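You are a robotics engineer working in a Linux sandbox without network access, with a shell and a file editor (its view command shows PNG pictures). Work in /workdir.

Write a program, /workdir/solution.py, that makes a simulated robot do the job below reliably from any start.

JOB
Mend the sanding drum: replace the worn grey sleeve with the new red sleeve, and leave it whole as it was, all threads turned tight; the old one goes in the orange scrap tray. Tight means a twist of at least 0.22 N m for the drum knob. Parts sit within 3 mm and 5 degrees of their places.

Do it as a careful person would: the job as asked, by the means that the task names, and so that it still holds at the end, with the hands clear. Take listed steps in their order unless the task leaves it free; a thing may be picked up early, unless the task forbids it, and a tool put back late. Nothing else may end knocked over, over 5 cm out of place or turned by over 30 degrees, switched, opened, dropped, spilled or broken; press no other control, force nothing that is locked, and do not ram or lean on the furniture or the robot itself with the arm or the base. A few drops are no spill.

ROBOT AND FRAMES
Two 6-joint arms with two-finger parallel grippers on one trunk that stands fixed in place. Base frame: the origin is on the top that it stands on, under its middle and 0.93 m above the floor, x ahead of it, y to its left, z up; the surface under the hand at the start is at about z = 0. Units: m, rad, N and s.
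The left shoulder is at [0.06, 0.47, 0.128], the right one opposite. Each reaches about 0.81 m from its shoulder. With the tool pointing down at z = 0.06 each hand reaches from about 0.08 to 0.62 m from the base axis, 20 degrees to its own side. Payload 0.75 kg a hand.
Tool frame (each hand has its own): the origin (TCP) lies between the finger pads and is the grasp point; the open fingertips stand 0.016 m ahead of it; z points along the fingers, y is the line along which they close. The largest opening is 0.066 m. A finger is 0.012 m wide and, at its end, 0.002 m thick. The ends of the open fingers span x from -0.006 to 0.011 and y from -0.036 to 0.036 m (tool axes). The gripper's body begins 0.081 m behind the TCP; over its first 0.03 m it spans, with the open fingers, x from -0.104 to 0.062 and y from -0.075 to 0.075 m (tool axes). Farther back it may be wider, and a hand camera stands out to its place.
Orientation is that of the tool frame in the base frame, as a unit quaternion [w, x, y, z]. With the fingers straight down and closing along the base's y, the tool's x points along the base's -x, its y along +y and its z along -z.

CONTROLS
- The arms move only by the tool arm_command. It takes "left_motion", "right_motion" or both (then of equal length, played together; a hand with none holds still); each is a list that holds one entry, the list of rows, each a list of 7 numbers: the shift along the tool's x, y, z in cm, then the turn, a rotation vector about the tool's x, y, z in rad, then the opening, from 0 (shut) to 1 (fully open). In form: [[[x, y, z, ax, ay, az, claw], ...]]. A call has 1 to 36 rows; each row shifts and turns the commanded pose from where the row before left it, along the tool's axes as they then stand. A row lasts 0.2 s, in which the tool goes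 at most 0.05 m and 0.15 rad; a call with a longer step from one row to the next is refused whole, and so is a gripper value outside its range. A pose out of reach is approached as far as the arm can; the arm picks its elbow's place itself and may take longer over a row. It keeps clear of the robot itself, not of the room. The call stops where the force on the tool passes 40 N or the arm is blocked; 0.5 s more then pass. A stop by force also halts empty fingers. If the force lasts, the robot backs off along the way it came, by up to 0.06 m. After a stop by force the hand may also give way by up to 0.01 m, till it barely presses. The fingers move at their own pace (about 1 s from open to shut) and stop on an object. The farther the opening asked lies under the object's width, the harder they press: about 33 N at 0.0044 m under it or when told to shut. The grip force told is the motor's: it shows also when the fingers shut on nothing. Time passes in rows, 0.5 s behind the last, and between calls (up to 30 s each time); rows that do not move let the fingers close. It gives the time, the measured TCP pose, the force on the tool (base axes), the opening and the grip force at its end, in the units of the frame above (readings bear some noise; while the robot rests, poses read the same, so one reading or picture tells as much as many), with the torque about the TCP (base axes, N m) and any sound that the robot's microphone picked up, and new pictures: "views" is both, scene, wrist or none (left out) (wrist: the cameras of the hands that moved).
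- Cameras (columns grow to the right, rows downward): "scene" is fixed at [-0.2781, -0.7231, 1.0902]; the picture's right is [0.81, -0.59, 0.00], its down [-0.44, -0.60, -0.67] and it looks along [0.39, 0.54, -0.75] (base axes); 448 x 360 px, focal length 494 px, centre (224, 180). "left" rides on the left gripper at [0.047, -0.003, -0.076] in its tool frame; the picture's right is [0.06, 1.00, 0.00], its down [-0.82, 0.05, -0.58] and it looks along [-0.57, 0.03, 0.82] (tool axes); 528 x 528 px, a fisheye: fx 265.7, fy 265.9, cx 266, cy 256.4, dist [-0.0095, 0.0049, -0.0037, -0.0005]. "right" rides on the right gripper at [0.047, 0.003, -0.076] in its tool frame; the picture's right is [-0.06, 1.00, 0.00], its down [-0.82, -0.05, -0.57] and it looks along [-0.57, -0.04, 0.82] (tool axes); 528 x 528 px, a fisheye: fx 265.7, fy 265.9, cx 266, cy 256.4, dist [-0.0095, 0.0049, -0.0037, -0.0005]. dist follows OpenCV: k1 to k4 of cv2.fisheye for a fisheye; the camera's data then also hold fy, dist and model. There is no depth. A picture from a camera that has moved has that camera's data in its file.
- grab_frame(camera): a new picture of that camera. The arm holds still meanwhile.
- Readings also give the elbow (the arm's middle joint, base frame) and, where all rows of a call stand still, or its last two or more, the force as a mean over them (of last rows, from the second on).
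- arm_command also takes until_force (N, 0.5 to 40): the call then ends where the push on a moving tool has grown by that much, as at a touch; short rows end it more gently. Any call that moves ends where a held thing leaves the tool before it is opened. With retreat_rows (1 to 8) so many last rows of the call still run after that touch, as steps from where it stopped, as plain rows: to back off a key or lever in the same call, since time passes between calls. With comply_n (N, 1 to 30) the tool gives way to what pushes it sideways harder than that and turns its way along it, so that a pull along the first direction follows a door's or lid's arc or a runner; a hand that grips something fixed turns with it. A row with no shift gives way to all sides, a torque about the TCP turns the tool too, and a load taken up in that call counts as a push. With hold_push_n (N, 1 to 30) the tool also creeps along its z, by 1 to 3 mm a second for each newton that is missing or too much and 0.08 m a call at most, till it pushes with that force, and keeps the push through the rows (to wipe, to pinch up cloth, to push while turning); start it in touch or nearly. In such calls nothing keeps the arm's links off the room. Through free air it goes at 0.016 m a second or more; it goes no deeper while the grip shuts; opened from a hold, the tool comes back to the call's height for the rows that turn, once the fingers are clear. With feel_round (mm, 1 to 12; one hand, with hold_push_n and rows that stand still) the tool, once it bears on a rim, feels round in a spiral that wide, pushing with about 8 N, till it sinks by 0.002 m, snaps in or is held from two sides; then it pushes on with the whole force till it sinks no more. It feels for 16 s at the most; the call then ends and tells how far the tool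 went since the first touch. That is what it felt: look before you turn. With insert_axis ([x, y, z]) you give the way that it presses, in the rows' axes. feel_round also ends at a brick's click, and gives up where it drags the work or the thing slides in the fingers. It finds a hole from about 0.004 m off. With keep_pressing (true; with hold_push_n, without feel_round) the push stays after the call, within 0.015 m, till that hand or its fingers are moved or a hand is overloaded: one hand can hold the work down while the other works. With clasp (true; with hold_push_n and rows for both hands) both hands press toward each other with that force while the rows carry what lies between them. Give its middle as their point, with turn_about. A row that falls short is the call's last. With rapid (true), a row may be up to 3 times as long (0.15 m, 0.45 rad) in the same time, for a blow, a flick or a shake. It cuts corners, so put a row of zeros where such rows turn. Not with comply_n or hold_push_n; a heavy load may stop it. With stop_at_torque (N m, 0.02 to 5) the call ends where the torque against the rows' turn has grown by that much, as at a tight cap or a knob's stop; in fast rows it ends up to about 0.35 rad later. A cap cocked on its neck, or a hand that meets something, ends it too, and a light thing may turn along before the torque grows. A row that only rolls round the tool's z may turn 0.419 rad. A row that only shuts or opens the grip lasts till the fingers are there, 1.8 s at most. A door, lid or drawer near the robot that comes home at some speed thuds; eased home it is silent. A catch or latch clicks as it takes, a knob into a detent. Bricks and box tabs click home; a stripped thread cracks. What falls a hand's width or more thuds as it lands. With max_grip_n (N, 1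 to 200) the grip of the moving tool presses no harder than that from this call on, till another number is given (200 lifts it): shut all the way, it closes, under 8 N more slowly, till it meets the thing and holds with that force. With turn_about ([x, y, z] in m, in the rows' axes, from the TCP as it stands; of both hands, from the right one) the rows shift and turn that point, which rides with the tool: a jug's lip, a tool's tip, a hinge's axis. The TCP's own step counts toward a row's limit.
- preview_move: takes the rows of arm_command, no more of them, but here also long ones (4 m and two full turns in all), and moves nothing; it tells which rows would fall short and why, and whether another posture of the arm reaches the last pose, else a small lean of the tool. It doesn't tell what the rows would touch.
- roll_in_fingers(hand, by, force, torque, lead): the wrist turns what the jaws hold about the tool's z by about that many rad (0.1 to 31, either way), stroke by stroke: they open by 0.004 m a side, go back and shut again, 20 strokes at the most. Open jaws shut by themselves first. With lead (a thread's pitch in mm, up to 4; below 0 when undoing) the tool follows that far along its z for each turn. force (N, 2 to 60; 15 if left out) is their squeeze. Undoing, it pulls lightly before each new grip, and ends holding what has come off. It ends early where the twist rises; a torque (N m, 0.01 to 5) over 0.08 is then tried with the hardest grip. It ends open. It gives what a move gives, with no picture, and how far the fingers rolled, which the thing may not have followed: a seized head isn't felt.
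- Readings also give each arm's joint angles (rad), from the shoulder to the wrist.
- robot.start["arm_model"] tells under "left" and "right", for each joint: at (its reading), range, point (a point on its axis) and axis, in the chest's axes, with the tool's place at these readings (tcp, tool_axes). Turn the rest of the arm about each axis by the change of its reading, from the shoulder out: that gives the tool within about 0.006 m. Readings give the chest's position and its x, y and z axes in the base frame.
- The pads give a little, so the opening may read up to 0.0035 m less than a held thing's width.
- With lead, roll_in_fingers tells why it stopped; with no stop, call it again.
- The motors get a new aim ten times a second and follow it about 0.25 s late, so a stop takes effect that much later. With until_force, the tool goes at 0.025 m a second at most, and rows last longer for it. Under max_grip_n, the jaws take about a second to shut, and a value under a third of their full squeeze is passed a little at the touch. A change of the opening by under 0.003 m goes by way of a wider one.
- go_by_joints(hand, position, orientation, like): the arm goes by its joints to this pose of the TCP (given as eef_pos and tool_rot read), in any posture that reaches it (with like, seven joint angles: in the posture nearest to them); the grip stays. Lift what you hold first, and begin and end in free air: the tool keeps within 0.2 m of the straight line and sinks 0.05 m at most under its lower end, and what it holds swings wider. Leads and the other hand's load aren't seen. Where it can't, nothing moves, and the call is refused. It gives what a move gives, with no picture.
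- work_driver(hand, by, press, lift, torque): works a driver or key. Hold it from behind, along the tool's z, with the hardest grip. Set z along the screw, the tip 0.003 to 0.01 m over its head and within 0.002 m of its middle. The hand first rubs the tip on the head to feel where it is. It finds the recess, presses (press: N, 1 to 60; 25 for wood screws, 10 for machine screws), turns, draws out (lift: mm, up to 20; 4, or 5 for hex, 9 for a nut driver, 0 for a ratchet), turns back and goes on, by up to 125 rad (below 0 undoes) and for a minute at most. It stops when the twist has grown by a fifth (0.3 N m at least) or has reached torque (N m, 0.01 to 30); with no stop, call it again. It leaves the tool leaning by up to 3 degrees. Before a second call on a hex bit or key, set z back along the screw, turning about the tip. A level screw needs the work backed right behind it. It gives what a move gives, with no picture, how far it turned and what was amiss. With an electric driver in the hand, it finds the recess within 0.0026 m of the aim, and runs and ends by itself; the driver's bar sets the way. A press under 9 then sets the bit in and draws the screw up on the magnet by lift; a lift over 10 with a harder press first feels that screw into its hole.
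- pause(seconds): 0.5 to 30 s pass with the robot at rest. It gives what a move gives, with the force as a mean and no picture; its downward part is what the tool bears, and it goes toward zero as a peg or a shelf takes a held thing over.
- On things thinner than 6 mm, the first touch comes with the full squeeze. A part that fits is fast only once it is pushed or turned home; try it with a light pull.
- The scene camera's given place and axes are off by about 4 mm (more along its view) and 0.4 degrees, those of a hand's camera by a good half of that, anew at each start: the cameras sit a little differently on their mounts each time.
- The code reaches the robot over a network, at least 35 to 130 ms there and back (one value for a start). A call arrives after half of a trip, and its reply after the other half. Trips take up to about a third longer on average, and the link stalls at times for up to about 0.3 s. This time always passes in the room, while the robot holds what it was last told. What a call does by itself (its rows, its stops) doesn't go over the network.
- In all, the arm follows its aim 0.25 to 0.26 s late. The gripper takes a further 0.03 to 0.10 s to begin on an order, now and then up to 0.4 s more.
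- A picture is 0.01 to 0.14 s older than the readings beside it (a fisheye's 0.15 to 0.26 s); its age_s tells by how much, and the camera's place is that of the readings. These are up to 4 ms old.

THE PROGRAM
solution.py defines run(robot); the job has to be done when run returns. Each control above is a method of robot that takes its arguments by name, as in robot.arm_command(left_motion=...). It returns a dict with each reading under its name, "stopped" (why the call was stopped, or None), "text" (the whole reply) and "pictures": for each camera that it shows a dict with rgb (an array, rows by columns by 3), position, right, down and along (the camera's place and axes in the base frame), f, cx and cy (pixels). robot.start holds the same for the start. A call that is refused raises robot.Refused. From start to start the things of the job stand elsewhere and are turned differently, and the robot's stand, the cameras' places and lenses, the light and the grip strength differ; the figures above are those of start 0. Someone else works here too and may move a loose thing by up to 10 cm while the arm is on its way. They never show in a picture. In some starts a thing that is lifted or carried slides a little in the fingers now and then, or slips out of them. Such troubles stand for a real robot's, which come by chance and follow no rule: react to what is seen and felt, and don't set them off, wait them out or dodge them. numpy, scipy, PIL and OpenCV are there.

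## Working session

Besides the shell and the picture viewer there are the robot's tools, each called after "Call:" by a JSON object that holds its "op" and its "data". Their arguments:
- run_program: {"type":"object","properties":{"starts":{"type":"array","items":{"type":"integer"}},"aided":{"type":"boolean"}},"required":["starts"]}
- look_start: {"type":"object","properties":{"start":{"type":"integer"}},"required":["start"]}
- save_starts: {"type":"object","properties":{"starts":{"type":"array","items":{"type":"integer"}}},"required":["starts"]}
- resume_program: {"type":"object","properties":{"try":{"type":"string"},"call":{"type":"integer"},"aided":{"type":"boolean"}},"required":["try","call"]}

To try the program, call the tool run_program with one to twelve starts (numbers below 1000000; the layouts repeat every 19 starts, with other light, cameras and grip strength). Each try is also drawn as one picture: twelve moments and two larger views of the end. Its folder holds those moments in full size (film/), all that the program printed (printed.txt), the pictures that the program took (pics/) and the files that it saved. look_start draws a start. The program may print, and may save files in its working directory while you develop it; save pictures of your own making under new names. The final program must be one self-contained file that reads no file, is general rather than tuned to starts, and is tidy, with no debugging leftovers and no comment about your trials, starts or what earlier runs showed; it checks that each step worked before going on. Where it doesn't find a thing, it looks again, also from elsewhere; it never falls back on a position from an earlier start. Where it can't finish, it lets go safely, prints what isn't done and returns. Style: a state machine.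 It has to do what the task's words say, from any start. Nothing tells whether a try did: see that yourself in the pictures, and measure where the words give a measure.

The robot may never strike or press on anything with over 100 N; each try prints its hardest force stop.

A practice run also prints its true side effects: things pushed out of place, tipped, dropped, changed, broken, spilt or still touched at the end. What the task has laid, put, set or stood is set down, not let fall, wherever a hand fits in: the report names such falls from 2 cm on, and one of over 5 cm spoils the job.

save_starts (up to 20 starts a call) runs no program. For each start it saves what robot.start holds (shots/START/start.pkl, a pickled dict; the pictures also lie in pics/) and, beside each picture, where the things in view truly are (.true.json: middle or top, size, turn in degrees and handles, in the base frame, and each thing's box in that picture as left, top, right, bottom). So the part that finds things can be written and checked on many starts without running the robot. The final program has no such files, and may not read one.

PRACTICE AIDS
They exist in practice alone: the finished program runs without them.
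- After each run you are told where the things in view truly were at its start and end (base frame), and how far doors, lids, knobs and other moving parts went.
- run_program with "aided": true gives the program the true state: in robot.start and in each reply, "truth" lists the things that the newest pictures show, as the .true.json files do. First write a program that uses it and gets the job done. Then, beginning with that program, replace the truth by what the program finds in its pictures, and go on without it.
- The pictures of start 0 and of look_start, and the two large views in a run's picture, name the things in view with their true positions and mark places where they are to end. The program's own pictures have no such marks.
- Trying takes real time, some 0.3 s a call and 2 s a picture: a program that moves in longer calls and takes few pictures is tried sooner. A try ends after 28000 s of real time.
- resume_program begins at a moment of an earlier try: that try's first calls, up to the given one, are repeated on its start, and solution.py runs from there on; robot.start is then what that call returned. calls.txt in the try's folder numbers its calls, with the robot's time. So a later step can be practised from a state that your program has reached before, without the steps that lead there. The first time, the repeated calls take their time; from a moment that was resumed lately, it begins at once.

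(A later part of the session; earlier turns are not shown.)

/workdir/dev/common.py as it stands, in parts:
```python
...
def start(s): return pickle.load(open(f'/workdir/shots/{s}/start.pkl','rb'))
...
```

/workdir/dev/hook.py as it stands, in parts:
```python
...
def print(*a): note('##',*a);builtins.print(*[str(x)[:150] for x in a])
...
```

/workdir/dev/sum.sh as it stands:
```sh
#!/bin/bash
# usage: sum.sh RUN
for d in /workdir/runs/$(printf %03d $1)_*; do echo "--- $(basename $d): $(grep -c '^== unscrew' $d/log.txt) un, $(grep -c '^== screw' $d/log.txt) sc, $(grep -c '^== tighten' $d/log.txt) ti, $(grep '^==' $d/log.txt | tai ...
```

Call:
{"op": "run_program", "data": {"starts": [6,9,10,11,13,14,15,16], "aided": true}}

```text
start 6: the program ran to its end; ended at 57 s after 45 calls; force stops 0; side effects: none; picture: runs/018_start6/film.png
truly, at the start (base frame, m): sanding drum stand middle [0.318, -0.123, 0.079], turned -45.0 degrees; new red sleeve middle [0.17, 0.162, 0.03], turned -125.0 degrees; yellow sleeve middle [0.318, -0.123, 0.104], turned -45.0 degrees; flange washer middle [0.318, -0.123, 0.129], turned -45.0 degrees; drum knob middle [0.318, -0.123, 0.146], turned -45.0 degrees; worn grey sleeve middle [0.318, -0.123, 0.066], turned -45.0 degrees; scrap top [0.213, -0.283, 0.015], turned -92.0 degrees; orange scrap tray middle [0.213, -0.283, 0.025], turned -92.0 degrees; sanding drum kit board middle [0.269, -0.065, 0.006], turned -92.0 degrees; spare bar lamp middle [0.128, 0.717, 0.011], turned -172.0 degrees
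truly, at the end (base frame, m): sanding drum stand middle [0.318, -0.123, 0.079], turned -45.0 degrees; new red sleeve middle [0.17, 0.162, 0.03], turned -125.0 degrees; yellow sleeve middle [0.318, -0.123, 0.104], turned -45.0 degrees; flange washer middle [0.318, -0.123, 0.129], turned -45.0 degrees; drum knob middle [0.318, -0.123, 0.146], turned -45.0 degrees; worn grey sleeve middle [0.318, -0.123, 0.066], turned -45.0 degrees; scrap top [0.213, -0.283, 0.015], turned -92.0 degrees; long cardboard box middle [0.34, -0.73, 0.1], turned -178.0 degrees; orange scrap tray middle [0.213, -0.283, 0.025], turned -92.0 degrees; spare bar lamp middle [0.128, 0.717, 0.011], turned -172.0 degrees
d one
Trouble in find_board: the left arm stopped: stopped in row 4 (left hand): the arm was blocked (forearm on something outside); the commanded pose is n
Trouble in find_board: the left arm stopped: stopped in row 2 (left hand): the arm was blocked (forearm on something outside); the commanded pose is n
Trouble in find_board: the left arm stopped: stopped in row 3 (left hand): the arm was blocked (forearm on something outside); the commanded pose is n
Trouble in find_board: the left arm stopped: stopped in row 2 (left hand): the arm was blocked (forearm on something outside); the commanded pose is n
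Trouble in find_board: the left arm stopped: stopped in row 2 (left hand): the arm was blocked (forearm on something outside); the commanded pose is n
Trouble in find_board: the left arm stopped: stopped in row 3 (left hand): the arm was blocked (forearm on something outside); the commanded pose is n
Trouble in find_board: the left arm stopped: stopped in row 2 (left hand): the arm was blocked (forearm on something outside); the commanded pose is n
Trouble in find_board: the left arm stopped: stopped in row 3 (left hand): the arm was blocked (forearm on something outside); the commanded pose is n
Trouble in find_board: the left arm stopped: stopped in row 2 (left hand): the arm was blocked (forearm on something outside); the commanded pose is n
Trouble in find_board: the left arm stopped: stopped in row 3 (left hand): the arm was blocked (forearm on something outside); the commanded pose is n
Trouble in find_board: the left arm stopped: stopped in row 3 (left hand): the arm was blocked (forearm on something outside); the commanded pose is n
Trouble in find_board: the left arm stopped: stopped in row 2 (left hand): the arm was blocked (forearm on something outside); the commanded pose is n
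Trouble in find_board: the left arm stopped: stopped in row 3 (left hand): the arm was blocked (forearm on something outside); the commanded pose is n
Trouble in find_board: the left arm stopped: stopped in row 2 (left hand): the arm was blocked (forearm on something outside); the commanded pose is n
Trouble in find_board: the left arm stopped: stopped in row 3 (left hand): the arm was blocked (forearm on something outside); the commanded pose is n
Trouble in find_board: the left arm stopped: stopped in row 3 (left hand): the arm was blocked (forearm on something outside); the commanded pose is n
Not done: put the red on the drum; tighten the knob; put the grey in the tray

start 9: the program ran to its end; ended at 637 s after 377 calls; force stops 0; side effects: none; picture: runs/018_start9/film.png
truly, at the start (base frame, m): sanding drum stand middle [0.282, -0.033, 0.079], turned -87.0 degrees; new red sleeve middle [0.171, 0.103, 0.03], turned 110.0 degrees; yellow sleeve middle [0.282, -0.033, 0.104], turned -87.0 degrees; flange washer middle [0.282, -0.033, 0.129], turned -87.0 degrees; drum knob middle [0.282, -0.033, 0.146], turned -87.0 degrees; worn grey sleeve middle [0.282, -0.033, 0.066], turned -87.0 degrees; scrap top [0.254, -0.205, 0.015], turned -84.0 degrees; orange scrap tray middle [0.254, -0.205, 0.025], turned -84.0 degrees; sanding drum kit board middle [0.28, 0.019, 0.006], turned -84.0 degrees; sanding drum leaflet middle [0.631, 0.073, 0.133], turned -86.0 degrees
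truly, at the end (base frame, m): sanding drum stand middle [0.284, -0.036, 0.079], turned -93.0 degrees; new red sleeve middle [0.283, -0.037, 0.066], turned 42.0 degrees; yellow sleeve middle [0.284, -0.036, 0.104], turned -97.0 degrees; flange washer middle [0.284, -0.036, 0.129], turned -98.0 degrees; drum knob middle [0.284, -0.036, 0.146], turned -20.0 degrees; worn grey sleeve middle [0.254, -0.205, 0.034], turned -87.0 degrees; scrap top [0.254, -0.205, 0.015], turned -84.0 degrees; long cardboard box middle [0.34, -0.68, 0.1], turned -178.0 degrees; orange scrap tray middle [0.254, -0.205, 0.025], turned -84.0 degrees
Trouble in fetch: the red is not where it was
Done: the drum has its new sleeve, the knob is tight and the worn sleeve is in the tray.

start 10: the program ran to its end; ended at 729 s after 403 calls; force stops 0; side effects: none; picture: runs/018_start10/film.png
truly, at the start (base frame, m): sanding drum stand middle [0.257, 0.017, 0.079], turned -87.0 degrees; new red sleeve middle [0.308, 0.153, 0.03], turned -76.0 degrees; yellow sleeve middle [0.257, 0.017, 0.104], turned -87.0 degrees; flange washer middle [0.257, 0.017, 0.129], turned -87.0 degrees; drum knob middle [0.257, 0.017, 0.146], turned -87.0 degrees; worn grey sleeve middle [0.257, 0.017, 0.066], turned -87.0 degrees; scrap top [0.283, -0.172, 0.015], turned -81.0 degrees; orange scrap tray middle [0.283, -0.172, 0.025], turned -81.0 degrees; sanding drum kit board middle [0.296, 0.053, 0.006], turned -81.0 degrees; sanding drum leaflet middle [0.645, 0.062, 0.133], turned -86.0 degrees
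truly, at the end (base frame, m): sanding drum stand middle [0.258, 0.019, 0.079], turned -122.0 degrees; new red sleeve middle [0.259, 0.02, 0.066], turned -114.0 degrees; yellow sleeve middle [0.259, 0.02, 0.104], turned -125.0 degrees; flange washer middle [0.259, 0.02, 0.129], turned -128.0 degrees; drum knob middle [0.258, 0.019, 0.146], turned -3.0 degrees; worn grey sleeve middle [0.282, -0.174, 0.034], turned -86.0 degrees; scrap top [0.283, -0.172, 0.015], turned -81.0 degrees; long cardboard box middle [0.39, -0.68, 0.1], turned -178.0 degrees; orange scrap tray middle [0.283, -0.172, 0.025], turned -81.0 degrees; spare bar lamp middle [0.178, 0.767, 0.011], turned -172.0 degrees
Trouble in fetch: the knob is not where it was
Trouble in fetch: the knob is not where it was
Trouble in fit: the stand is not where it was
Done: the drum has its new sleeve, the knob is tight and the worn sleeve is in the tray.

start 11: the program ran to its end; ended at 707 s after 429 calls; force stops 0; side effects: none; picture: runs/018_start11/film.png
truly, at the start (base frame, m): sanding drum stand middle [0.289, -0.001, 0.079], turned -73.0 degrees; new red sleeve middle [0.182, 0.222, 0.03], turned -8.0 degrees; yellow sleeve middle [0.289, -0.001, 0.104], turned -73.0 degrees; flange washer middle [0.289, -0.001, 0.129], turned -73.0 degrees; drum knob middle [0.289, -0.001, 0.146], turned -73.0 degrees; worn grey sleeve middle [0.289, -0.001, 0.066], turned -73.0 degrees; scrap top [0.213, -0.189, 0.015], turned -95.0 degrees; orange scrap tray middle [0.213, -0.189, 0.025], turned -95.0 degrees; sanding drum kit board middle [0.281, 0.026, 0.006], turned -95.0 degrees; sanding drum leaflet middle [0.591, -0.021, 0.133], turned -86.0 degrees
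truly, at the end (base frame, m): sanding drum stand middle [0.285, -0.007, 0.079], turned -99.0 degrees; new red sleeve middle [0.285, -0.007, 0.066], turned -37.0 degrees; yellow sleeve middle [0.285, -0.007, 0.104], turned -104.0 degrees; flange washer middle [0.284, -0.008, 0.129], turned -99.0 degrees; drum knob middle [0.285, -0.007, 0.146], turned -41.0 degrees; worn grey sleeve middle [0.213, -0.188, 0.034], turned -73.0 degrees; scrap top [0.213, -0.189, 0.015], turned -95.0 degrees; long cardboard box middle [0.29, -0.68, 0.1], turned -178.0 degrees; orange scrap tray middle [0.213, -0.189, 0.025], turned -95.0 degrees
Trouble in deliver: the washer is not where it was
Done: the drum has its new sleeve, the knob is tight and the worn sleeve is in the tray.

start 13: the program ran to its end; ended at 637 s after 380 calls; force stops 0; side effects: none; picture: runs/018_start13/film.png
truly, at the start (base frame, m): sanding drum stand middle [0.34, -0.064, 0.079], turned -90.0 degrees; new red sleeve middle [0.243, 0.068, 0.03], turned 22.0 degrees; yellow sleeve middle [0.34, -0.064, 0.104], turned -90.0 degrees; flange washer middle [0.34, -0.064, 0.129], turned -90.0 degrees; drum knob middle [0.34, -0.064, 0.146], turned -90.0 degrees; worn grey sleeve middle [0.34, -0.064, 0.066], turned -90.0 degrees; scrap top [0.179, -0.062, 0.015], turned 106.0 degrees; sanding drum kit board middle [0.283, -0.036, 0.006], turned -83.0 degrees; orange scrap tray middle [0.179, -0.062, 0.025], turned 106.0 degrees; sanding drum leaflet middle [0.626, -0.099, 0.133], turned -90.0 degrees
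truly, at the end (base frame, m): sanding drum stand middle [0.341, -0.069, 0.079], turned -99.0 degrees; new red sleeve middle [0.341, -0.069, 0.066], turned 12.0 degrees; yellow sleeve middle [0.34, -0.07, 0.104], turned -102.0 degrees; flange washer middle [0.34, -0.07, 0.129], turned -104.0 degrees; drum knob middle [0.341, -0.069, 0.146], turned 28.0 degrees; worn grey sleeve middle [0.179, -0.062, 0.034], turned -90.0 degrees; scrap top [0.179, -0.062, 0.015], turned 106.0 degrees; long cardboard box middle [0.34, -0.73, 0.1], turned -178.0 degrees; spare bar lamp middle [0.128, 0.717, 0.011], turned -172.0 degrees
Done: the drum has its new sleeve, the knob is tight and the worn sleeve is in the tray.

start 14: the program ran to its end; ended at 643 s after 387 calls; force stops 0; side effects: none; picture: runs/018_start14/film.png
truly, at the start (base frame, m): sanding drum stand middle [0.264, -0.058, 0.079], turned -112.0 degrees; new red sleeve middle [0.236, 0.162, 0.03], turned -115.0 degrees; yellow sleeve middle [0.264, -0.058, 0.104], turned -112.0 degrees; flange washer middle [0.264, -0.058, 0.129], turned -112.0 degrees; drum knob middle [0.264, -0.058, 0.146], turned -112.0 degrees; worn grey sleeve middle [0.264, -0.058, 0.066], turned -112.0 degrees; scrap top [0.186, -0.258, 0.015], turned -94.0 degrees; orange scrap tray middle [0.186, -0.258, 0.025], turned -94.0 degrees; sanding drum kit board middle [0.25, -0.042, 0.006], turned -94.0 degrees; sanding drum leaflet middle [0.578, -0.146, 0.133], turned -94.0 degrees
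truly, at the end (base frame, m): sanding drum stand middle [0.263, -0.059, 0.079], turned -114.0 degrees; new red sleeve middle [0.263, -0.06, 0.066], turned -126.0 degrees; yellow sleeve middle [0.263, -0.059, 0.104], turned -107.0 degrees; flange washer middle [0.263, -0.06, 0.129], turned -118.0 degrees; drum knob middle [0.263, -0.059, 0.146], turned -131.0 degrees; worn grey sleeve middle [0.191, -0.26, 0.034], turned -111.0 degrees; scrap top [0.186, -0.258, 0.015], turned -94.0 degrees; long cardboard box middle [0.29, -0.73, 0.1], turned -178.0 degrees; orange scrap tray middle [0.186, -0.258, 0.025], turned -94.0 degrees; sanding drum leaflet middle [0.578, -0.146, 0.133], turned -94.0 degrees
truly, parts that move: end chest top drawer slides from 0 (shut) to 420 (open) mm: 0 at the start, 0 to 0 on the way, 0 at the end
Done: the drum has its new sleeve, the knob is tight and the worn sleeve is in the tray.

start 15: the program ran to its end; ended at 627 s after 359 calls; force stops 0; side effects: none; picture: runs/018_start15/film.png
truly, at the start (base frame, m): sanding drum stand middle [0.283, 0.025, 0.079], turned -77.0 degrees; new red sleeve middle [0.321, 0.188, 0.03], turned -46.0 degrees; yellow sleeve middle [0.283, 0.025, 0.104], turned -77.0 degrees; flange washer middle [0.283, 0.025, 0.129], turned -77.0 degrees; drum knob middle [0.283, 0.025, 0.146], turned -77.0 degrees; worn grey sleeve middle [0.283, 0.025, 0.066], turned -77.0 degrees; scrap top [0.221, -0.171, 0.015], turned -94.0 degrees; orange scrap tray middle [0.221, -0.171, 0.025], turned -94.0 degrees; sanding drum kit board middle [0.286, 0.045, 0.006], turned -94.0 degrees; sanding drum leaflet middle [0.65, 0.01, 0.133], turned -79.0 degrees
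truly, at the end (base frame, m): sanding drum stand middle [0.278, 0.031, 0.079], turned -83.0 degrees; new red sleeve middle [0.278, 0.032, 0.066], turned -56.0 degrees; yellow sleeve middle [0.278, 0.032, 0.104], turned -89.0 degrees; flange washer middle [0.278, 0.031, 0.129], turned -83.0 degrees; drum knob middle [0.278, 0.031, 0.146], turned 27.0 degrees; worn grey sleeve middle [0.234, -0.172, 0.034], turned -74.0 degrees; scrap top [0.221, -0.171, 0.015], turned -94.0 degrees; long cardboard box middle [0.39, -0.68, 0.1], turned -178.0 degrees; orange scrap tray middle [0.221, -0.171, 0.025], turned -94.0 degrees; spare bar lamp middle [0.177, 0.767, 0.011], turned -172.0 degrees
Trouble in fetch: the knob is not where it was
Done: the drum has its new sleeve, the knob is tight and the worn sleeve is in the tray.

start 16: the program ran to its end; ended at 695 s after 396 calls; force stops 0; side effects: none; picture: runs/018_start16/film.png
truly, at the start (base frame, m): sanding drum stand middle [0.371, 0.067, 0.079], turned -86.0 degrees; new red sleeve middle [0.221, 0.134, 0.03], turned -113.0 degrees; yellow sleeve middle [0.371, 0.067, 0.104], turned -86.0 degrees; flange washer middle [0.371, 0.067, 0.129], turned -86.0 degrees; drum knob middle [0.371, 0.067, 0.146], turned -86.0 degrees; worn grey sleeve middle [0.371, 0.067, 0.066], turned -86.0 degrees; scrap top [0.294, -0.164, 0.015], turned -89.0 degrees; orange scrap tray middle [0.294, -0.164, 0.025], turned -89.0 degrees; sanding drum kit board middle [0.341, 0.057, 0.006], turned -89.0 degrees; sanding drum leaflet middle [0.663, 0.013, 0.133], turned -91.0 degrees
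truly, at the end (base frame, m): sanding drum stand middle [0.369, 0.066, 0.079], turned -139.0 degrees; new red sleeve middle [0.368, 0.066, 0.066], turned -95.0 degrees; yellow sleeve middle [0.369, 0.067, 0.104], turned -144.0 degrees; flange washer middle [0.369, 0.066, 0.129], turned -152.0 degrees; drum knob middle [0.369, 0.066, 0.146], turned -58.0 degrees; worn grey sleeve middle [0.292, -0.166, 0.034], turned -86.0 degrees; scrap top [0.294, -0.164, 0.015], turned -89.0 degrees; long cardboard box middle [0.34, -0.68, 0.1], turned -178.0 degrees; orange scrap tray middle [0.294, -0.164, 0.025], turned -89.0 degrees
Trouble in fetch: the red is not where it was
Done: the drum has its new sleeve, the knob is tight and the worn sleeve is in the tray.
```

```bash
cd /workdir/dev; ./sum.sh 18 190 8; head -30 ../runs/018_start6/log.txt | cut -c1-220; head -20 ../runs/018_start6/calls.txt | cut -c1-200
```

```text
--- 018_start10: 8 un, 8 sc, 1 ti, == finish knob t=725 real=1211
202:## Trouble in fetch: the knob is not where it was
269:## Trouble in fetch: the knob is not where it was
341:## Trouble in fit: the stand is not where it was
526:   STOP stopped in row 15 (left hand): the torque grew by the amount asked; the commanded pose is now the measured one [-2.2, 5.8, 0.1] 0.27
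556:## Done: the drum has its new sleeve, the knob is tight and the worn sleeve is in the tray.
--- 018_start11: 8 un, 8 sc, 1 ti, == finish knob t=703 real=1179
168:## Trouble in deliver: the washer is not where it was
454:   STOP stopped in row 9 (right hand): the torque grew by the amount asked; the commanded pose is now the measured one [-0.1, -0.6, 0.2] 0.29
483:## Done: the drum has its new sleeve, the knob is tight and the worn sleeve is in the tray.
--- 018_start13: 8 un, 8 sc, 1 ti, == finish knob t=634 real=1095
446:   STOP stopped in row 11 (right hand): the torque grew by the amount asked; the commanded pose is now the measured one [0.7, 2.7, 2.4] 0.23
475:## Done: the drum has its new sleeve, the knob is tight and the worn sleeve is in the tray.
--- 018_start14: 8 un, 8 sc, 1 ti, == finish knob t=639 real=1162
471:   STOP stopped in row 11 (right hand): the torque grew by the amount asked; the commanded pose is now the measured one [-2.0, -1.1, -3.9] 0.27
500:## Done: the drum has its new sleeve, the knob is tight and the worn sleeve is in the tray.
--- 018_start15: 8 un, 8 sc, 1 ti, == finish knob t=622 real=1108
200:## Trouble in fetch: the knob is not where it was
445:   STOP stopped in row 7 (left hand): the torque grew by the amount asked; the commanded pose is now the measured one [-2.8, 5.2, -1.6] 0.24
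476:## Done: the drum has its new sleeve, the knob is tight and the worn sleeve is in the tray.
--- 018_start16: 8 un, 8 sc, 1 ti, == finish knob t=690 real=1174
223:   TRUTH red [0.221, 0.134, 0.03] 0 -> [0.236, 0.058, 0.03] 0
226:## Trouble in fetch: the red is not where it was
464:   STOP stopped in row 10 (left hand): the torque grew by the amount asked; the commanded pose is now the measured one [1.1, 0.3, 1.5] 0.23
495:## Done: the drum has its new sleeve, the knob is tight and the worn sleeve is in the tray.
--- 018_start6: 0 un, 0 sc, 0 ti, == give_up None t=53 real=58
3:   STOP stopped in row 4 (left hand): the arm was blocked (forearm on something outside); the commanded pose is now the measured one [0.2, 0.0, -0.6] 0.03
4:## Trouble in find_board: the left arm stopped: stopped in row 4 (left hand): the arm was blocked (forearm on something outside); the commanded pose is now the measured one
8:   STOP stopped in row 4 (left hand): the arm was blocked (forearm on something outside); the commanded pose is now the measured one [-4.2, 6.7, -3.0] 0.04
9:## Trouble in find_board: the left arm stopped: stopped in row 4 (left hand): the arm was blocked (forearm on something outside); the commanded pose is now the measured one
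13:   STOP stopped in row 3 (left hand): the arm was blocked (forearm on something outside); the commanded pose is now the measured one [0.2, 1.0, -0.4] 0.04
14:## Trouble in find_board: the left arm stopped: stopped in row 3 (left hand): the arm was blocked (forearm on something outside); the commanded pose is now the measured one
18:   STOP stopped in row 3 (left hand): the arm was blocked (forearm on something outside); the commanded pose is now the measured one [-0.9, 1.5, 0.0] 0.01
19:## Trouble in find_board: the left arm stopped: stopped in row 3 (left hand): the arm was blocked (forearm on something outside); the commanded pose is now the measured one
--- 018_start9: 8 un, 8 sc, 1 ti, == finish knob t=633 real=1105
202:   TRUTH red [0.171, 0.103, 0.03] 0 -> [0.167, 0.021, 0.03] 0
205:## Trouble in fetch: the red is not where it was
443:   STOP stopped in row 7 (right hand): the torque grew by the amount asked; the commanded pose is now the measured one [0.4, 1.5, 3.1] 0.26
473:## Done: the drum has its new sleeve, the knob is tight and the worn sleeve is in the tray.
== find_board None t=0 real=0
      jaws 0.066 0.0662 p [300.2, 470.1, 326.3]
   STOP stopped in row 4 (left hand): the arm was blocked (forearm on something outside); the commanded pose is now the measured one [0.2, 0.0, -0.6] 0.03
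## Trouble in find_board: the left arm stopped: stopped in row 4 (left hand): the arm was blocked (forearm on something outside); the commanded pose is now the measured one
== recover None t=5 real=5
== find_board None t=5 real=5
      jaws 0.066 0.0662 p [293.5, 422.1, 321.4]
   STOP stopped in row 4 (left hand): the arm was blocked (forearm on something outside); the commanded pose is now the measured one [-4.2, 6.7, -3.0] 0.04
## Trouble in find_board: the left arm stopped: stopped in row 4 (left hand): the arm was blocked (forearm on something outside); the commanded pose is now the measured one
== recover None t=8 real=8
== find_board None t=8 real=8
      jaws 0.066 0.0662 p [297.6, 419.0, 321.2]
   STOP stopped in row 3 (left hand): the arm was blocked (forearm on something outside); the commanded pose is now the measured one [0.2, 1.0, -0.4] 0.04
## Trouble in find_board: the left arm stopped: stopped in row 3 (left hand): the arm was blocked (forearm on something outside); the commanded pose is now the measured one
== recover None t=10 real=10
== find_board None t=10 real=10
      jaws 0.066 0.0662 p [297.5, 417.8, 321.0]
   STOP stopped in row 3 (left hand): the arm was blocked (forearm on something outside); the commanded pose is now the measured one [-0.9, 1.5, 0.0] 0.01
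## Trouble in find_board: the left arm stopped: stopped in row 3 (left hand): the arm was blocked (forearm on something outside); the commanded pose is now the measured one
== recover None t=12 real=13
== find_board None t=12 real=13
      jaws 0.066 0.0662 p [297.4, 417.6, 320.9]
   STOP stopped in row 2 (left hand): the arm was blocked; the commanded pose is now the measured one [0.6, 1.1, -0.1] 0.0
## Trouble in find_board: the left arm stopped: stopped in row 2 (left hand): the arm was blocked; the commanded pose is now the measured one
== recover None t=14 real=15
== find_board None t=14 real=15
      jaws 0.066 0.0662 p [297.2, 416.8, 320.7]
   STOP stopped in row 4 (left hand): the arm was blocked (forearm on something outside); the commanded pose is now the measured one [-5.9, 7.9, -4.8] 0.02
## Trouble in find_board: the left arm stopped: stopped in row 4 (left hand): the arm was blocked (forearm on something outside); the commanded pose is now the measured one
== recover None t=17 real=17
1 2.5 s arm_command
2 3.7 s arm_command
3 5.0 s arm_command
4 6.3 s arm_command
5 7.6 s arm_command
6 8.8 s arm_command
7 9.8 s arm_command
8 11.1 s arm_command
9 12.1 s arm_command
10 13.3 s arm_command
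11 14.3 s arm_command
12 15.6 s arm_command
13 16.8 s arm_command
14 18.1 s arm_command
15 19.1 s arm_command
16 20.4 s arm_command
17 21.4 s arm_command
18 22.6 s arm_command
19 23.6 s arm_command
20 25.1 s arm_command
```

View /workdir/runs/018_start6/film.png

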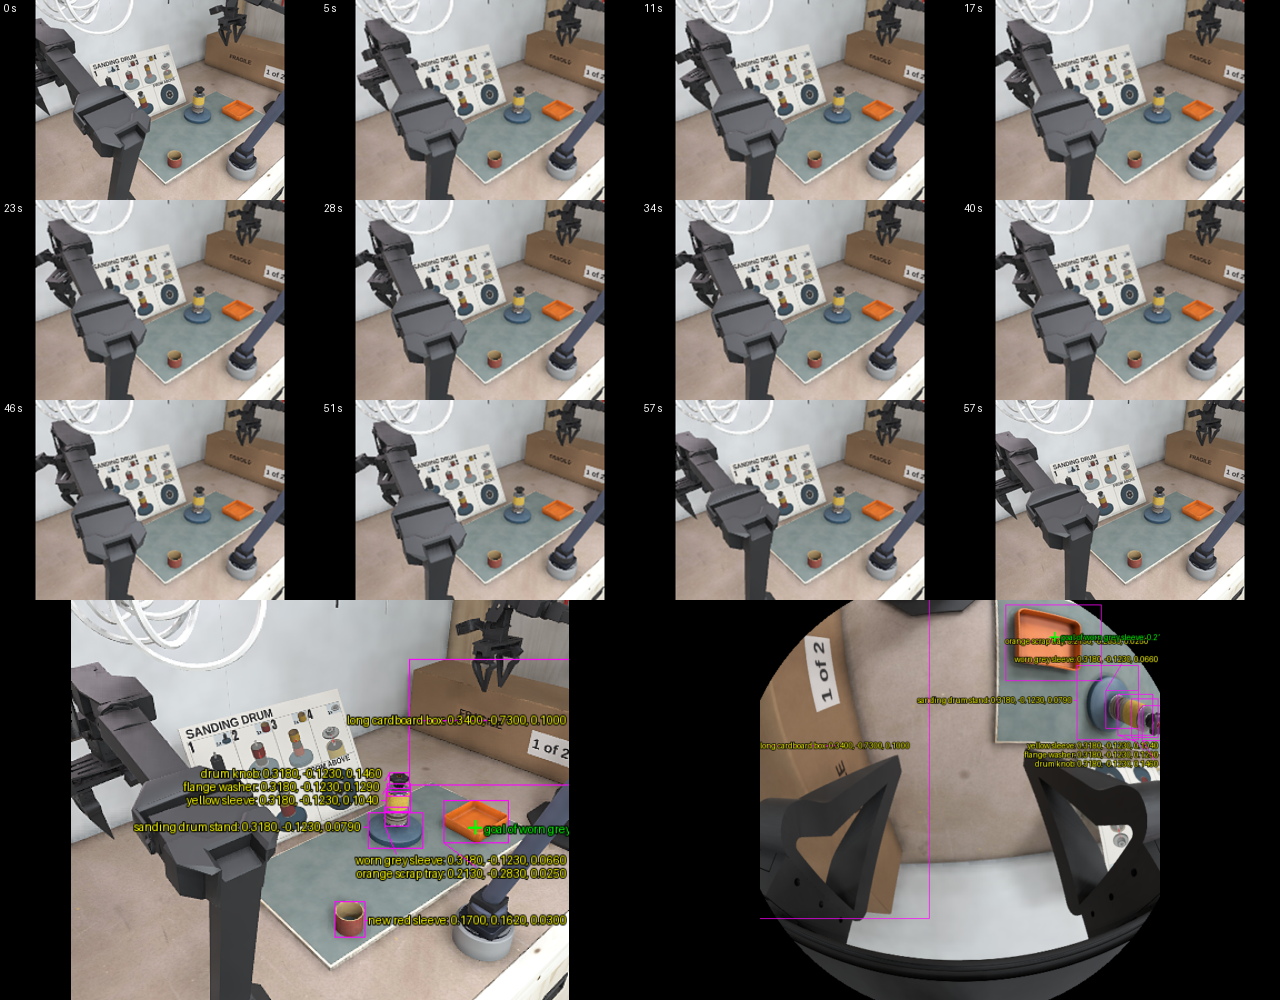

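```bash
cd /workdir && ls shots/6 shots/6/pics runs/018_start6 runs/018_start6/film; python - <<'E'
import pickle,numpy as np
for s in range(19):
    try:d=pickle.load(open(f'/workdir/shots/{s}/start.pkl','rb'))
    except Exception as e:print(s,e);continue
    print(s,d['left_eef_pos'],d['left_elbow'],d['right_eef_pos'],d['right_elbow'],np.round(d['pictures']['scene']['position'],2))
E
cat shots/6/pics/*scene*.true.json | head -c 3000; sed -n 30,200p runs/018_start6/log.txt | grep -v "^==\|^##" | cut -c1-130 | tail -12
```

```text
runs/018_start6:
calls.txt
film
film.png
log.pkl
log.txt
pics
printed.txt
solution.py

runs/018_start6/film:
00_0s.png
01_5s.png
02_11s.png
03_17s.png
04_23s.png
05_28s.png
06_34s.png
07_40s.png
08_46s.png
09_51s.png
10_57s.png
11_57s.png

shots/6:
pics
start.pkl

shots/6/pics:
000_left.json
000_left.png
000_left.true.json
000_right.json
000_right.png
000_right.true.json
000_scene.json
000_scene.png
000_scene.true.json
0 [0.2681, 0.1125, 0.2862] [0.1229, 0.3603, 0.4048] [0.3149, -0.1629, 0.2867] [0.1292, -0.3858, 0.4133] [-0.28 -0.72  1.09]
1 [0.3975, 0.47, 0.2829] [0.1026, 0.4728, 0.4296] [0.4003, -0.4489, 0.2873] [0.1075, -0.4657, 0.4328] [-0.11  0.66  0.78]
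2 [0.2688, 0.1109, 0.2865] [0.125, 0.3571, 0.402] [0.3238, -0.1441, 0.2863] [0.1453, -0.3665, 0.4043] [0.21 0.73 0.65]
3 [0.3969, 0.4702, 0.2815] [0.101, 0.4715, 0.4308] [0.3046, -0.1815, 0.287] [0.1129, -0.4061, 0.4203] [-0.64  1.17  1.01]
4 [0.2929, 0.1999, 0.2869] [0.1005, 0.4206, 0.4279] [0.2862, -0.0478, 0.2848] [0.1616, -0.2793, 0.3413] [-0.02  0.4   0.84]
5 [0.3967, 0.4704, 0.2839] [0.1022, 0.4692, 0.4312] [0.3311, -0.4229, 0.2879] [0.0429, -0.4715, 0.4332] [-0.15 -0.76  1.11]
6 [0.3004, 0.4701, 0.3263] [0.0166, 0.4691, 0.429] [0.3073, -0.2845, 0.335] [0.0838, -0.4523, 0.4336] [-0.31  0.64  0.69]
7 [0.2734, 0.099, 0.2864] [0.1333, 0.3456, 0.3982] [0.2704, -0.1049, 0.2859] [0.1268, -0.3536, 0.4046] [ 0.2  -0.73  0.63]
8 [0.3967, 0.4697, 0.2833] [0.1045, 0.4717, 0.4329] [0.3448, -0.3511, 0.2879] [0.075, -0.4615, 0.4338] [-0.14  0.5   0.93]
9 [0.2808, 0.0744, 0.2854] [0.1461, 0.3176, 0.3762] [0.2878, -0.2055, 0.2875] [0.0993, -0.429, 0.4272] [-0.1   0.34  0.92]
10 [0.27, 0.1065, 0.2866] [0.1256, 0.3541, 0.4041] [0.2743, -0.0951, 0.2854] [0.1334, -0.3405, 0.3951] [-0.08  0.31  0.88]
11 [0.2573, 0.1344, 0.3081] [0.1111, 0.3792, 0.4137] [0.3227, -0.1465, 0.2859] [0.1437, -0.3687, 0.406] [-0.15 -0.53  0.72]
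12 [0.3008, 0.4697, 0.3266] [0.0157, 0.469, 0.4327] [0.2507, -0.3354, 0.368] [0.0322, -0.4904, 0.4291] [ 0.15 -0.75  0.75]
13 [0.2817, 0.0717, 0.286] [0.1461, 0.3126, 0.3743] [0.3064, -0.1784, 0.2867] [0.1185, -0.399, 0.4191] [-0.05  0.34  0.88]
14 [0.2855, 0.053, 0.2854] [0.1593, 0.286, 0.3529] [0.2935, -0.1981, 0.2876] [0.1016, -0.417, 0.4288] [-0.27  0.63  1.03]
15 [0.2667, 0.115, 0.3077] [0.1246, 0.3595, 0.4028] [0.2754, -0.0906, 0.2868] [0.1367, -0.3388, 0.3928] [-0.28  0.4   0.66]
16 [0.3108, 0.1711, 0.2863] [0.1271, 0.3924, 0.4163] [0.2847, -0.0574, 0.2856] [0.1537, -0.2922, 0.3591] [-0.18  0.47  0.72]
17 [0.2781, 0.0837, 0.2861] [0.136, 0.3288, 0.3876] [0.2932, -0.1986, 0.2869] [0.1012, -0.4207, 0.4282] [-0.33  0.44  0.36]
18 [0.283, 0.0656, 0.2852] [0.1513, 0.3085, 0.3682] [0.2859, -0.209, 0.2875] [0.0943, -0.4305, 0.4272] [-0.37  0.55  0.36]
{"time_s": 0.0, "things": [{"name": "sanding drum stand", "centre": [0.318, -0.123, 0.079], "size": [0.124, 0.124, 0.135], "yaw": -45.0, "tilt": 0, "foot_top_z": [0.011, 0.146], "box": [267, 191, 316, 223]}, {"name": "new red sleeve", "centre": [0.17, 0.162, 0.03], "size": [0.051, 0.051, 0.038], "yaw": -125.0, "tilt": 0, "foot_top_z": [0.011, 0.049], "box": [237, 271, 264, 303]}, {"name": "yellow sleeve", "centre": [0.318, -0.123, 0.104], "size": [0.051, 0.051, 0.038], "yaw": -45.0, "tilt": 0, "foot_top_z": [0.085, 0.123], "box": [283, 172, 305, 190]}, {"name": "flange washer", "centre": [0.318, -0.123, 0.129], "size": [0.051, 0.051, 0.012], "yaw": -45.0, "tilt": 0, "foot_top_z": [0.123, 0.135], "box": [284, 165, 305, 176]}, {"name": "drum knob", "centre": [0.318, -0.123, 0.146], "size": [0.041, 0.036, 0.023], "yaw": -45.0, "tilt": 0, "foot_top_z": [0.135, 0.158], "box": [286, 155, 304, 169]}, {"name": "worn grey sleeve", "centre":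 [0.318, -0.123, 0.066], "size": [0.051, 0.051, 0.038], "yaw": -45.0, "tilt": 0, "foot_top_z": [0.047, 0.085], "box": [282, 186, 303, 203]}, {"name": "scrap", "top": [0.213, -0.283, 0.015], "size": [0.114, 0.094], "yaw": -92.0}, {"name": "orange scrap tray", "centre": [0.213, -0.283, 0.025], "size": [0.12, 0.1, 0.028], "yaw": -92.0, "tilt": 0, "foot_top_z": [0.011, 0.039], "box": [335, 180, 393, 218]}, {"name": "sanding drum kit board", "centre": [0.269, -0.065, 0.006], "size": [0.62, 0.31, 0.011], "yaw": -92.0, "tilt": 0, "foot_top_z": [0.0, 0.011], "box": [185, 164, 413, 334]}, {"name": "spare bar lamp", "centre": [0.128, 0.717, 0.011], "size": [0.36, 0.07, 0.022], "yaw": -172.0, "tilt": 0, "foot_top_z": [0.0, 0.022]}]}      jaws 0.066 0.0662 p [299.6, 410.9, 318.8]
   STOP stopped in row 3 (left hand): the arm was blocked (forearm on something outside); the commanded pose is now the measured o
      jaws 0.066 0.0662 p [299.2, 410.4, 318.6]
   STOP stopped in row 2 (left hand): the arm was blocked (forearm on something outside); the commanded pose is now the measured o
      jaws 0.066 0.0662 p [298.8, 410.1, 318.5]
   STOP stopped in row 3 (left hand): the arm was blocked (forearm on something outside); the commanded pose is now the measured o
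      jaws 0.066 0.0662 p [298.4, 408.4, 318.5]
   STOP stopped in row 2 (left hand): the arm was blocked (forearm on something outside); the commanded pose is now the measured o
      jaws 0.066 0.0662 p [296.8, 409.2, 316.9]
   STOP stopped in row 3 (left hand): the arm was blocked (forearm on something outside); the commanded pose is now the measured o
      jaws 0.066 0.0662 p [297.8, 407.6, 317.1]
   STOP stopped in row 3 (left hand): the arm was blocked (forearm on something outside); the commanded pose is now the measured o
```

Call:
{"op": "look_start", "data": {"start": 6}}

```text
time: 0.0
left_eef_pos: [0.3004, 0.4701, 0.3263]
left_tool_rot: [-0.003, 0.001, 1.0, 0.0]
left_wrist_force: [0.2, 0.5, 0.2]
left_torque: [0.01, 0.01, 0.0]
left_opening: 0.0662
left_grasp_force: 0.1
left_joint angles: [-0.002, -0.337, 0.0, 1.585, 0.0, 1.901, -0.003]
left_elbow: [0.0166, 0.4691, 0.429]
right_eef_pos: [0.3073, -0.2845, 0.335]
right_tool_rot: [-0.003, 0.0, 1.0, -0.003]
right_wrist_force: [0.3, 0.6, 0.9]
right_torque: [0.0, -0.01, 0.02]
right_opening: 0.066
right_grasp_force: 0.2
right_joint angles: [0.646, -0.101, 0.0, 1.325, -0.002, 1.927, 0.644]
right_elbow: [0.0838, -0.4523, 0.4336]
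chest position: [-0.0001, 0.0001, 0.128]
chest axes: [[1.0, -0.0004, 0.0], [0.0004, 1.0, 0.0], [0.0, 0.0, 1.0]]
pictures: runs/019_start6/pics/000_scene.png, runs/019_start6/pics/000_right.png, runs/019_start6/pics/000_left.png
```

```bash
cd /workdir && python - <<'E'
import cv2,numpy as np
ims=[cv2.imread(f'shots/6/pics/000_{c}.png') for c in ('scene','left','right')]
ims[0]=cv2.resize(ims[0],None,fx=528/360,fy=528/360,interpolation=cv2.INTER_CUBIC)
a=np.hstack(ims)
ims=[cv2.imread(f'shots/12/pics/000_{c}.png') for c in ('scene','left','right')]
ims[0]=cv2.resize(ims[0],None,fx=528/360,fy=528/360,interpolation=cv2.INTER_CUBIC)
cv2.imwrite('dev/z.png',np.vstack([a,np.hstack(ims)]))
E
head -8 runs/017_start12/log.txt | cut -c1-200
```

```text
== find_board None t=0 real=0
      jaws 0.066 0.0657 p [300.5, 469.9, 326.7]
      jaws 0.066 0.0661 p [331.9, -450.3, 283.2]
== survey None t=18 real=32
  [0] t26 r n 267 p [231.9, -205.7, 293.2] ax [0.9 0.8] yaw 0 off [2.7, 0.3, 2.4] [-1.3  0.7  1.7] o 0.0661 F [4.9, 4.3, 3.1] elb 1.539
      SEARCH stand 0.87 {'blue': 0.65} x1.00 [220.0, -113.3, 12.8] tilt 0 err [-1.9, -0.0, 1.3] T[0.224, -0.118, 0.079] -98.0 tilt 0
  [1] t33 l n 237 p [232.8, 94.3, 282.5] ax [0.5 1.1] yaw 0 off [-4.4, -0.3, 2.9] [-0.  -0.5 -0.2] o 0.0657 F [-3.7, 7.8, -5.1] elb 1.065
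      SEARCH stand 0.80 {'blue': 0.84} x1.00 [222.2, -113.9, 10.9] tilt 0 err [0.2, -0.1, -0.6] T[0.224, -0.118, 0.079] -98.0 tilt 0
```

View /workdir/dev/z.png

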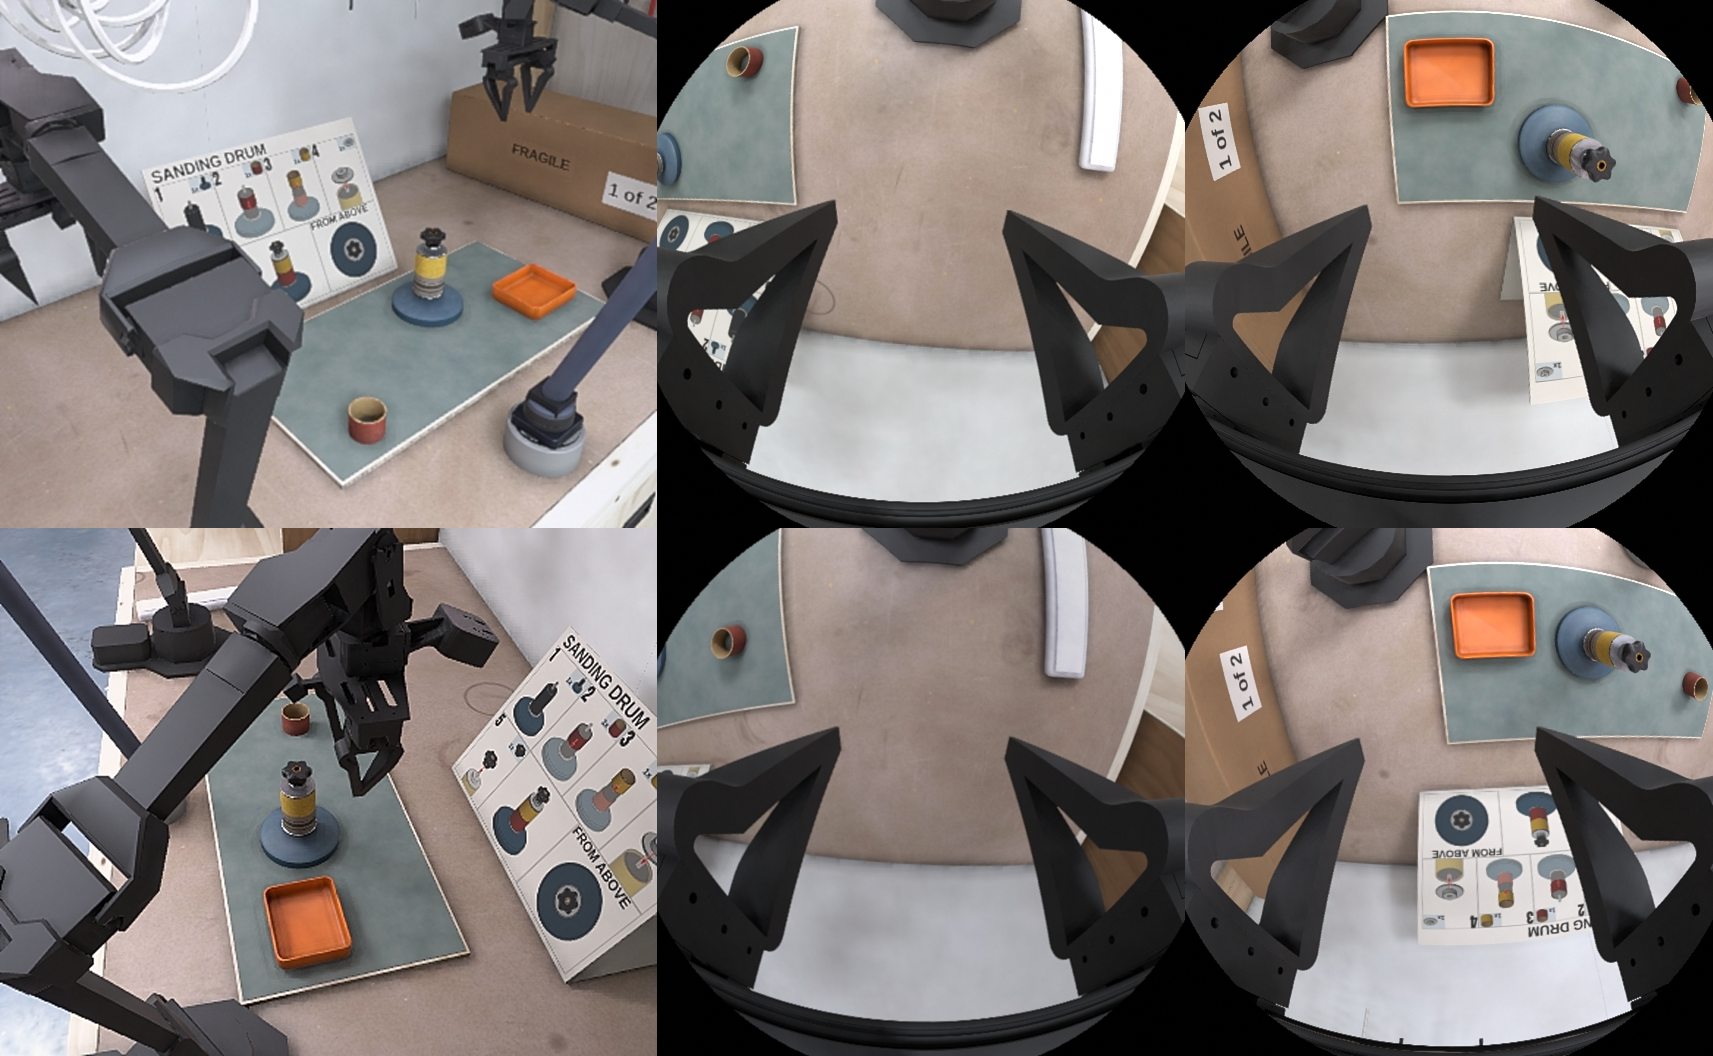

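```bash
cd /workdir && python - <<'E'
import cv2,numpy as np,json
ims=[]
for s in range(19):
    im=cv2.imread(f'shots/{s}/pics/000_scene.png');cv2.putText(im,str(s),(5,25),0,.8,(0,0,255),2);ims.append(cv2.resize(im,None,fx=.85,fy=.85,interpolation=cv2.INTER_AREA))
    print(s,[(t['name'][:12],t.get('centre')) for c in('scene','left','right') for t in json.load(open(f'shots/{s}/pics/000_{c}.true.json'))['things'] if not any(w in t['name'] for w in('sleeve','drum st','drum k','washer','scrap','leaflet'))][:4])
ims.append(ims[0]*0)
cv2.imwrite('dev/z.png',np.vstack([np.hstack(ims[i:i+5]) for i in range(0,20,5)]))
E
```

```text
0 []
1 [('long cardboa', [0.34, -0.68, 0.1]), ('long cardboa', [0.34, -0.68, 0.1]), ('long cardboa', [0.34, -0.68, 0.1])]
2 []
3 []
4 []
5 [('spare bar la', [0.177, 0.667, 0.011]), ('long cardboa', [0.39, -0.78, 0.1]), ('spare bar la', [0.177, 0.667, 0.011]), ('long cardboa', [0.39, -0.78, 0.1])]
6 [('spare bar la', [0.128, 0.717, 0.011]), ('spare bar la', [0.128, 0.717, 0.011]), ('spare bar la', [0.128, 0.717, 0.011])]
7 []
8 [('long cardboa', [0.34, -0.73, 0.1]), ('long cardboa', [0.34, -0.73, 0.1]), ('long cardboa', [0.34, -0.73, 0.1])]
9 []
10 []
11 []
12 [('spare bar la', [0.128, 0.667, 0.011]), ('spare bar la', [0.128, 0.667, 0.011]), ('spare bar la', [0.128, 0.667, 0.011])]
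13 []
14 []
15 []
16 []
17 []
18 []
```

View /workdir/dev/z.png

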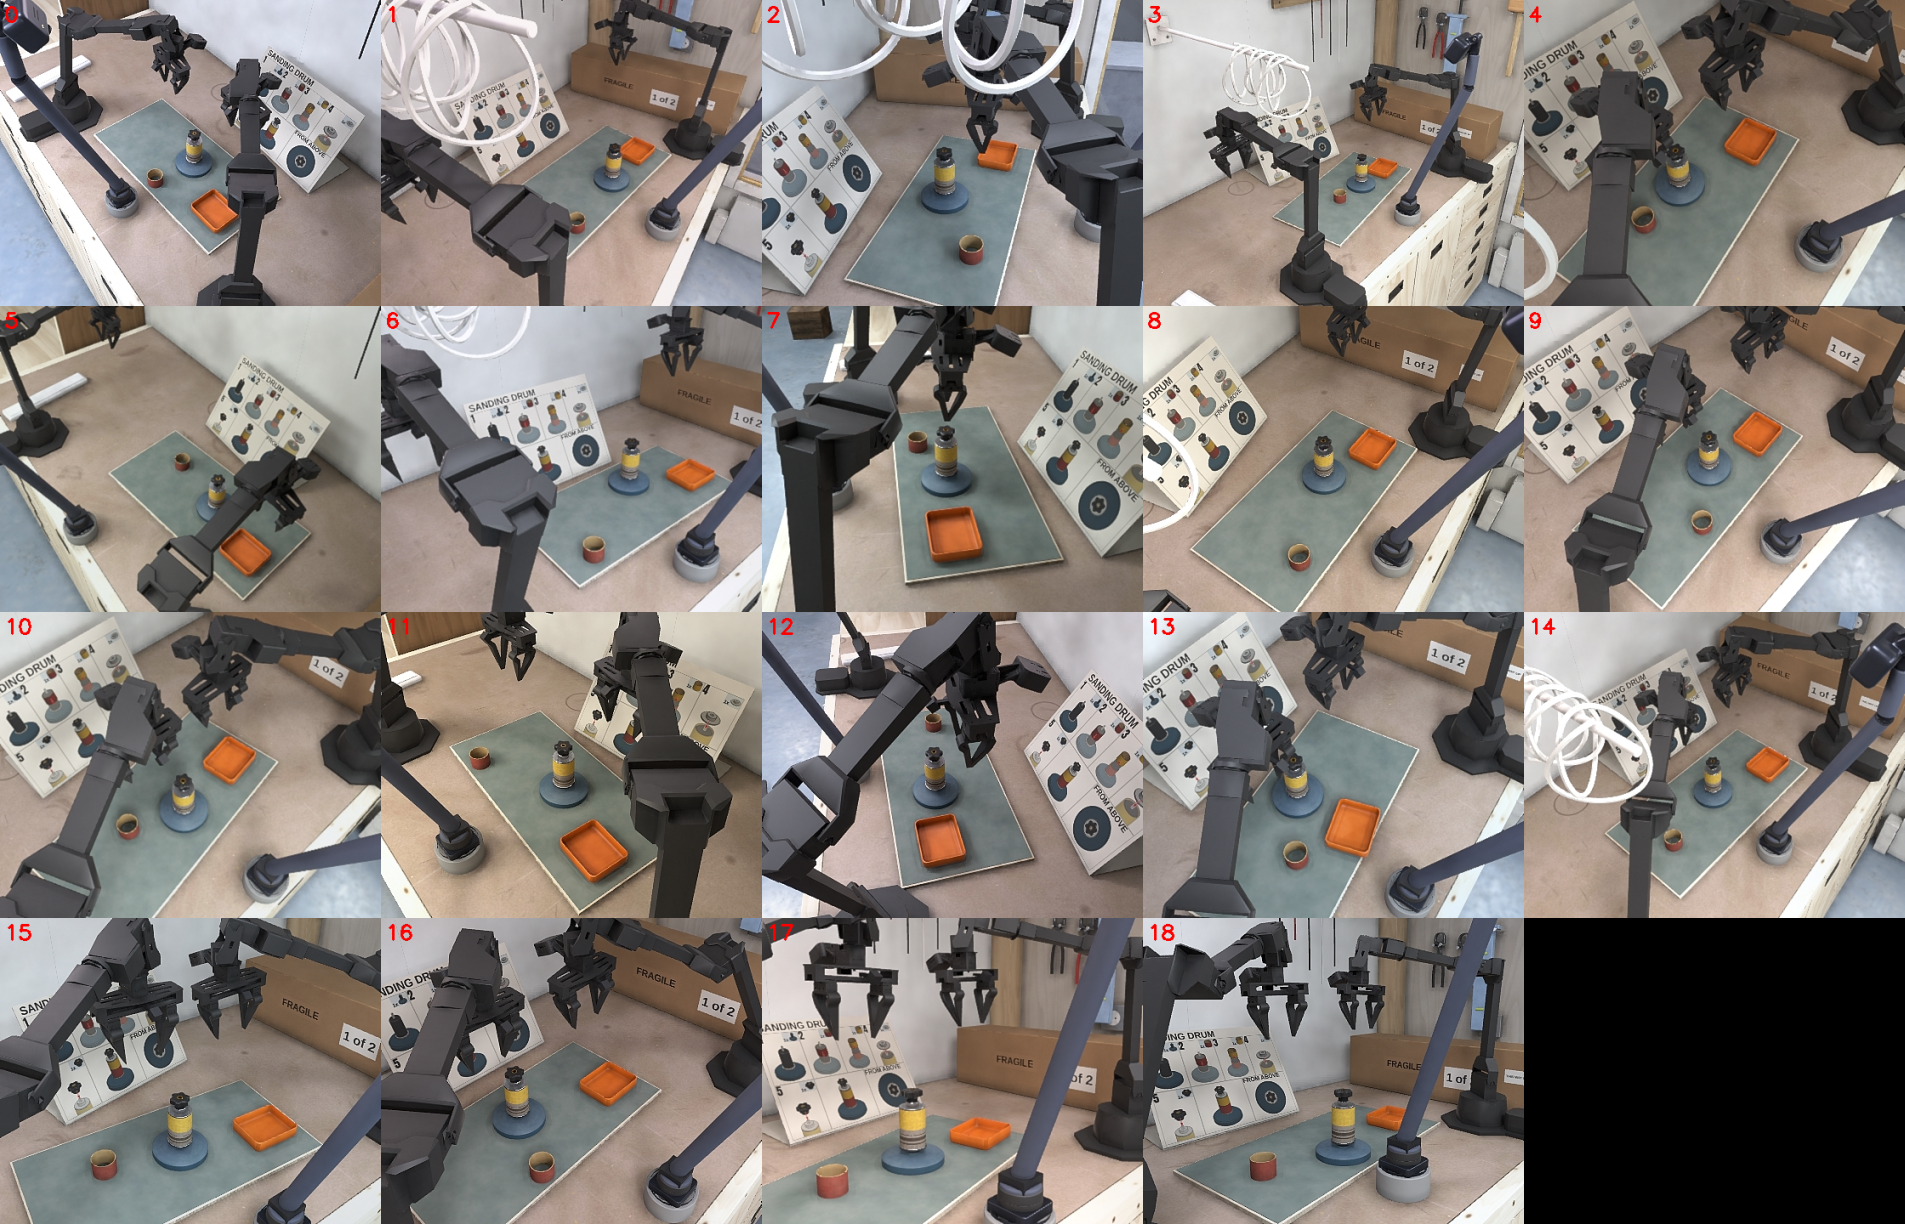

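```bash
cd /workdir && cat runs/017_start*/printed.txt | head -3; python - <<'E'
import cv2,numpy as np,json,pickle,glob
for s in range(19):
    for d in sorted(glob.glob(f'runs/01[78]_start{s}')):
        L=pickle.load(open(d+'/log.pkl','rb'))
        if L['views']:
            print(s,[(t['name'],t['centre']) for t in L['views'][-1]['truth'] if 'box' in t['name']],end='')
    print()
ims=[cv2.resize(cv2.imread(f'shots/{s}/pics/000_scene.png')[:200,:300],None,fx=2,fy=2,interpolation=cv2.INTER_CUBIC) for s in (1,3,6)]
ims2=[cv2.resize(cv2.imread(f'shots/{s}/pics/000_scene.png')[y:y+200,x:x+300],None,fx=2,fy=2,interpolation=cv2.INTER_CUBIC) for s,x,y in ((14,0,40),(2,0,0),(2,148,0))]
cv2.imwrite('dev/z.png',np.vstack([np.hstack(ims),np.hstack(ims2)]))
E
```

```text
Trouble in fetch: the grey is not where it was
Trouble in fetch: the grey is not where it was
Trouble in fetch: the grey is not where it was

1 []
2 []
3 []

5 []


8 []
9 []
10 []
11 []
12 []
13 []
14 []
15 []
16 []
```

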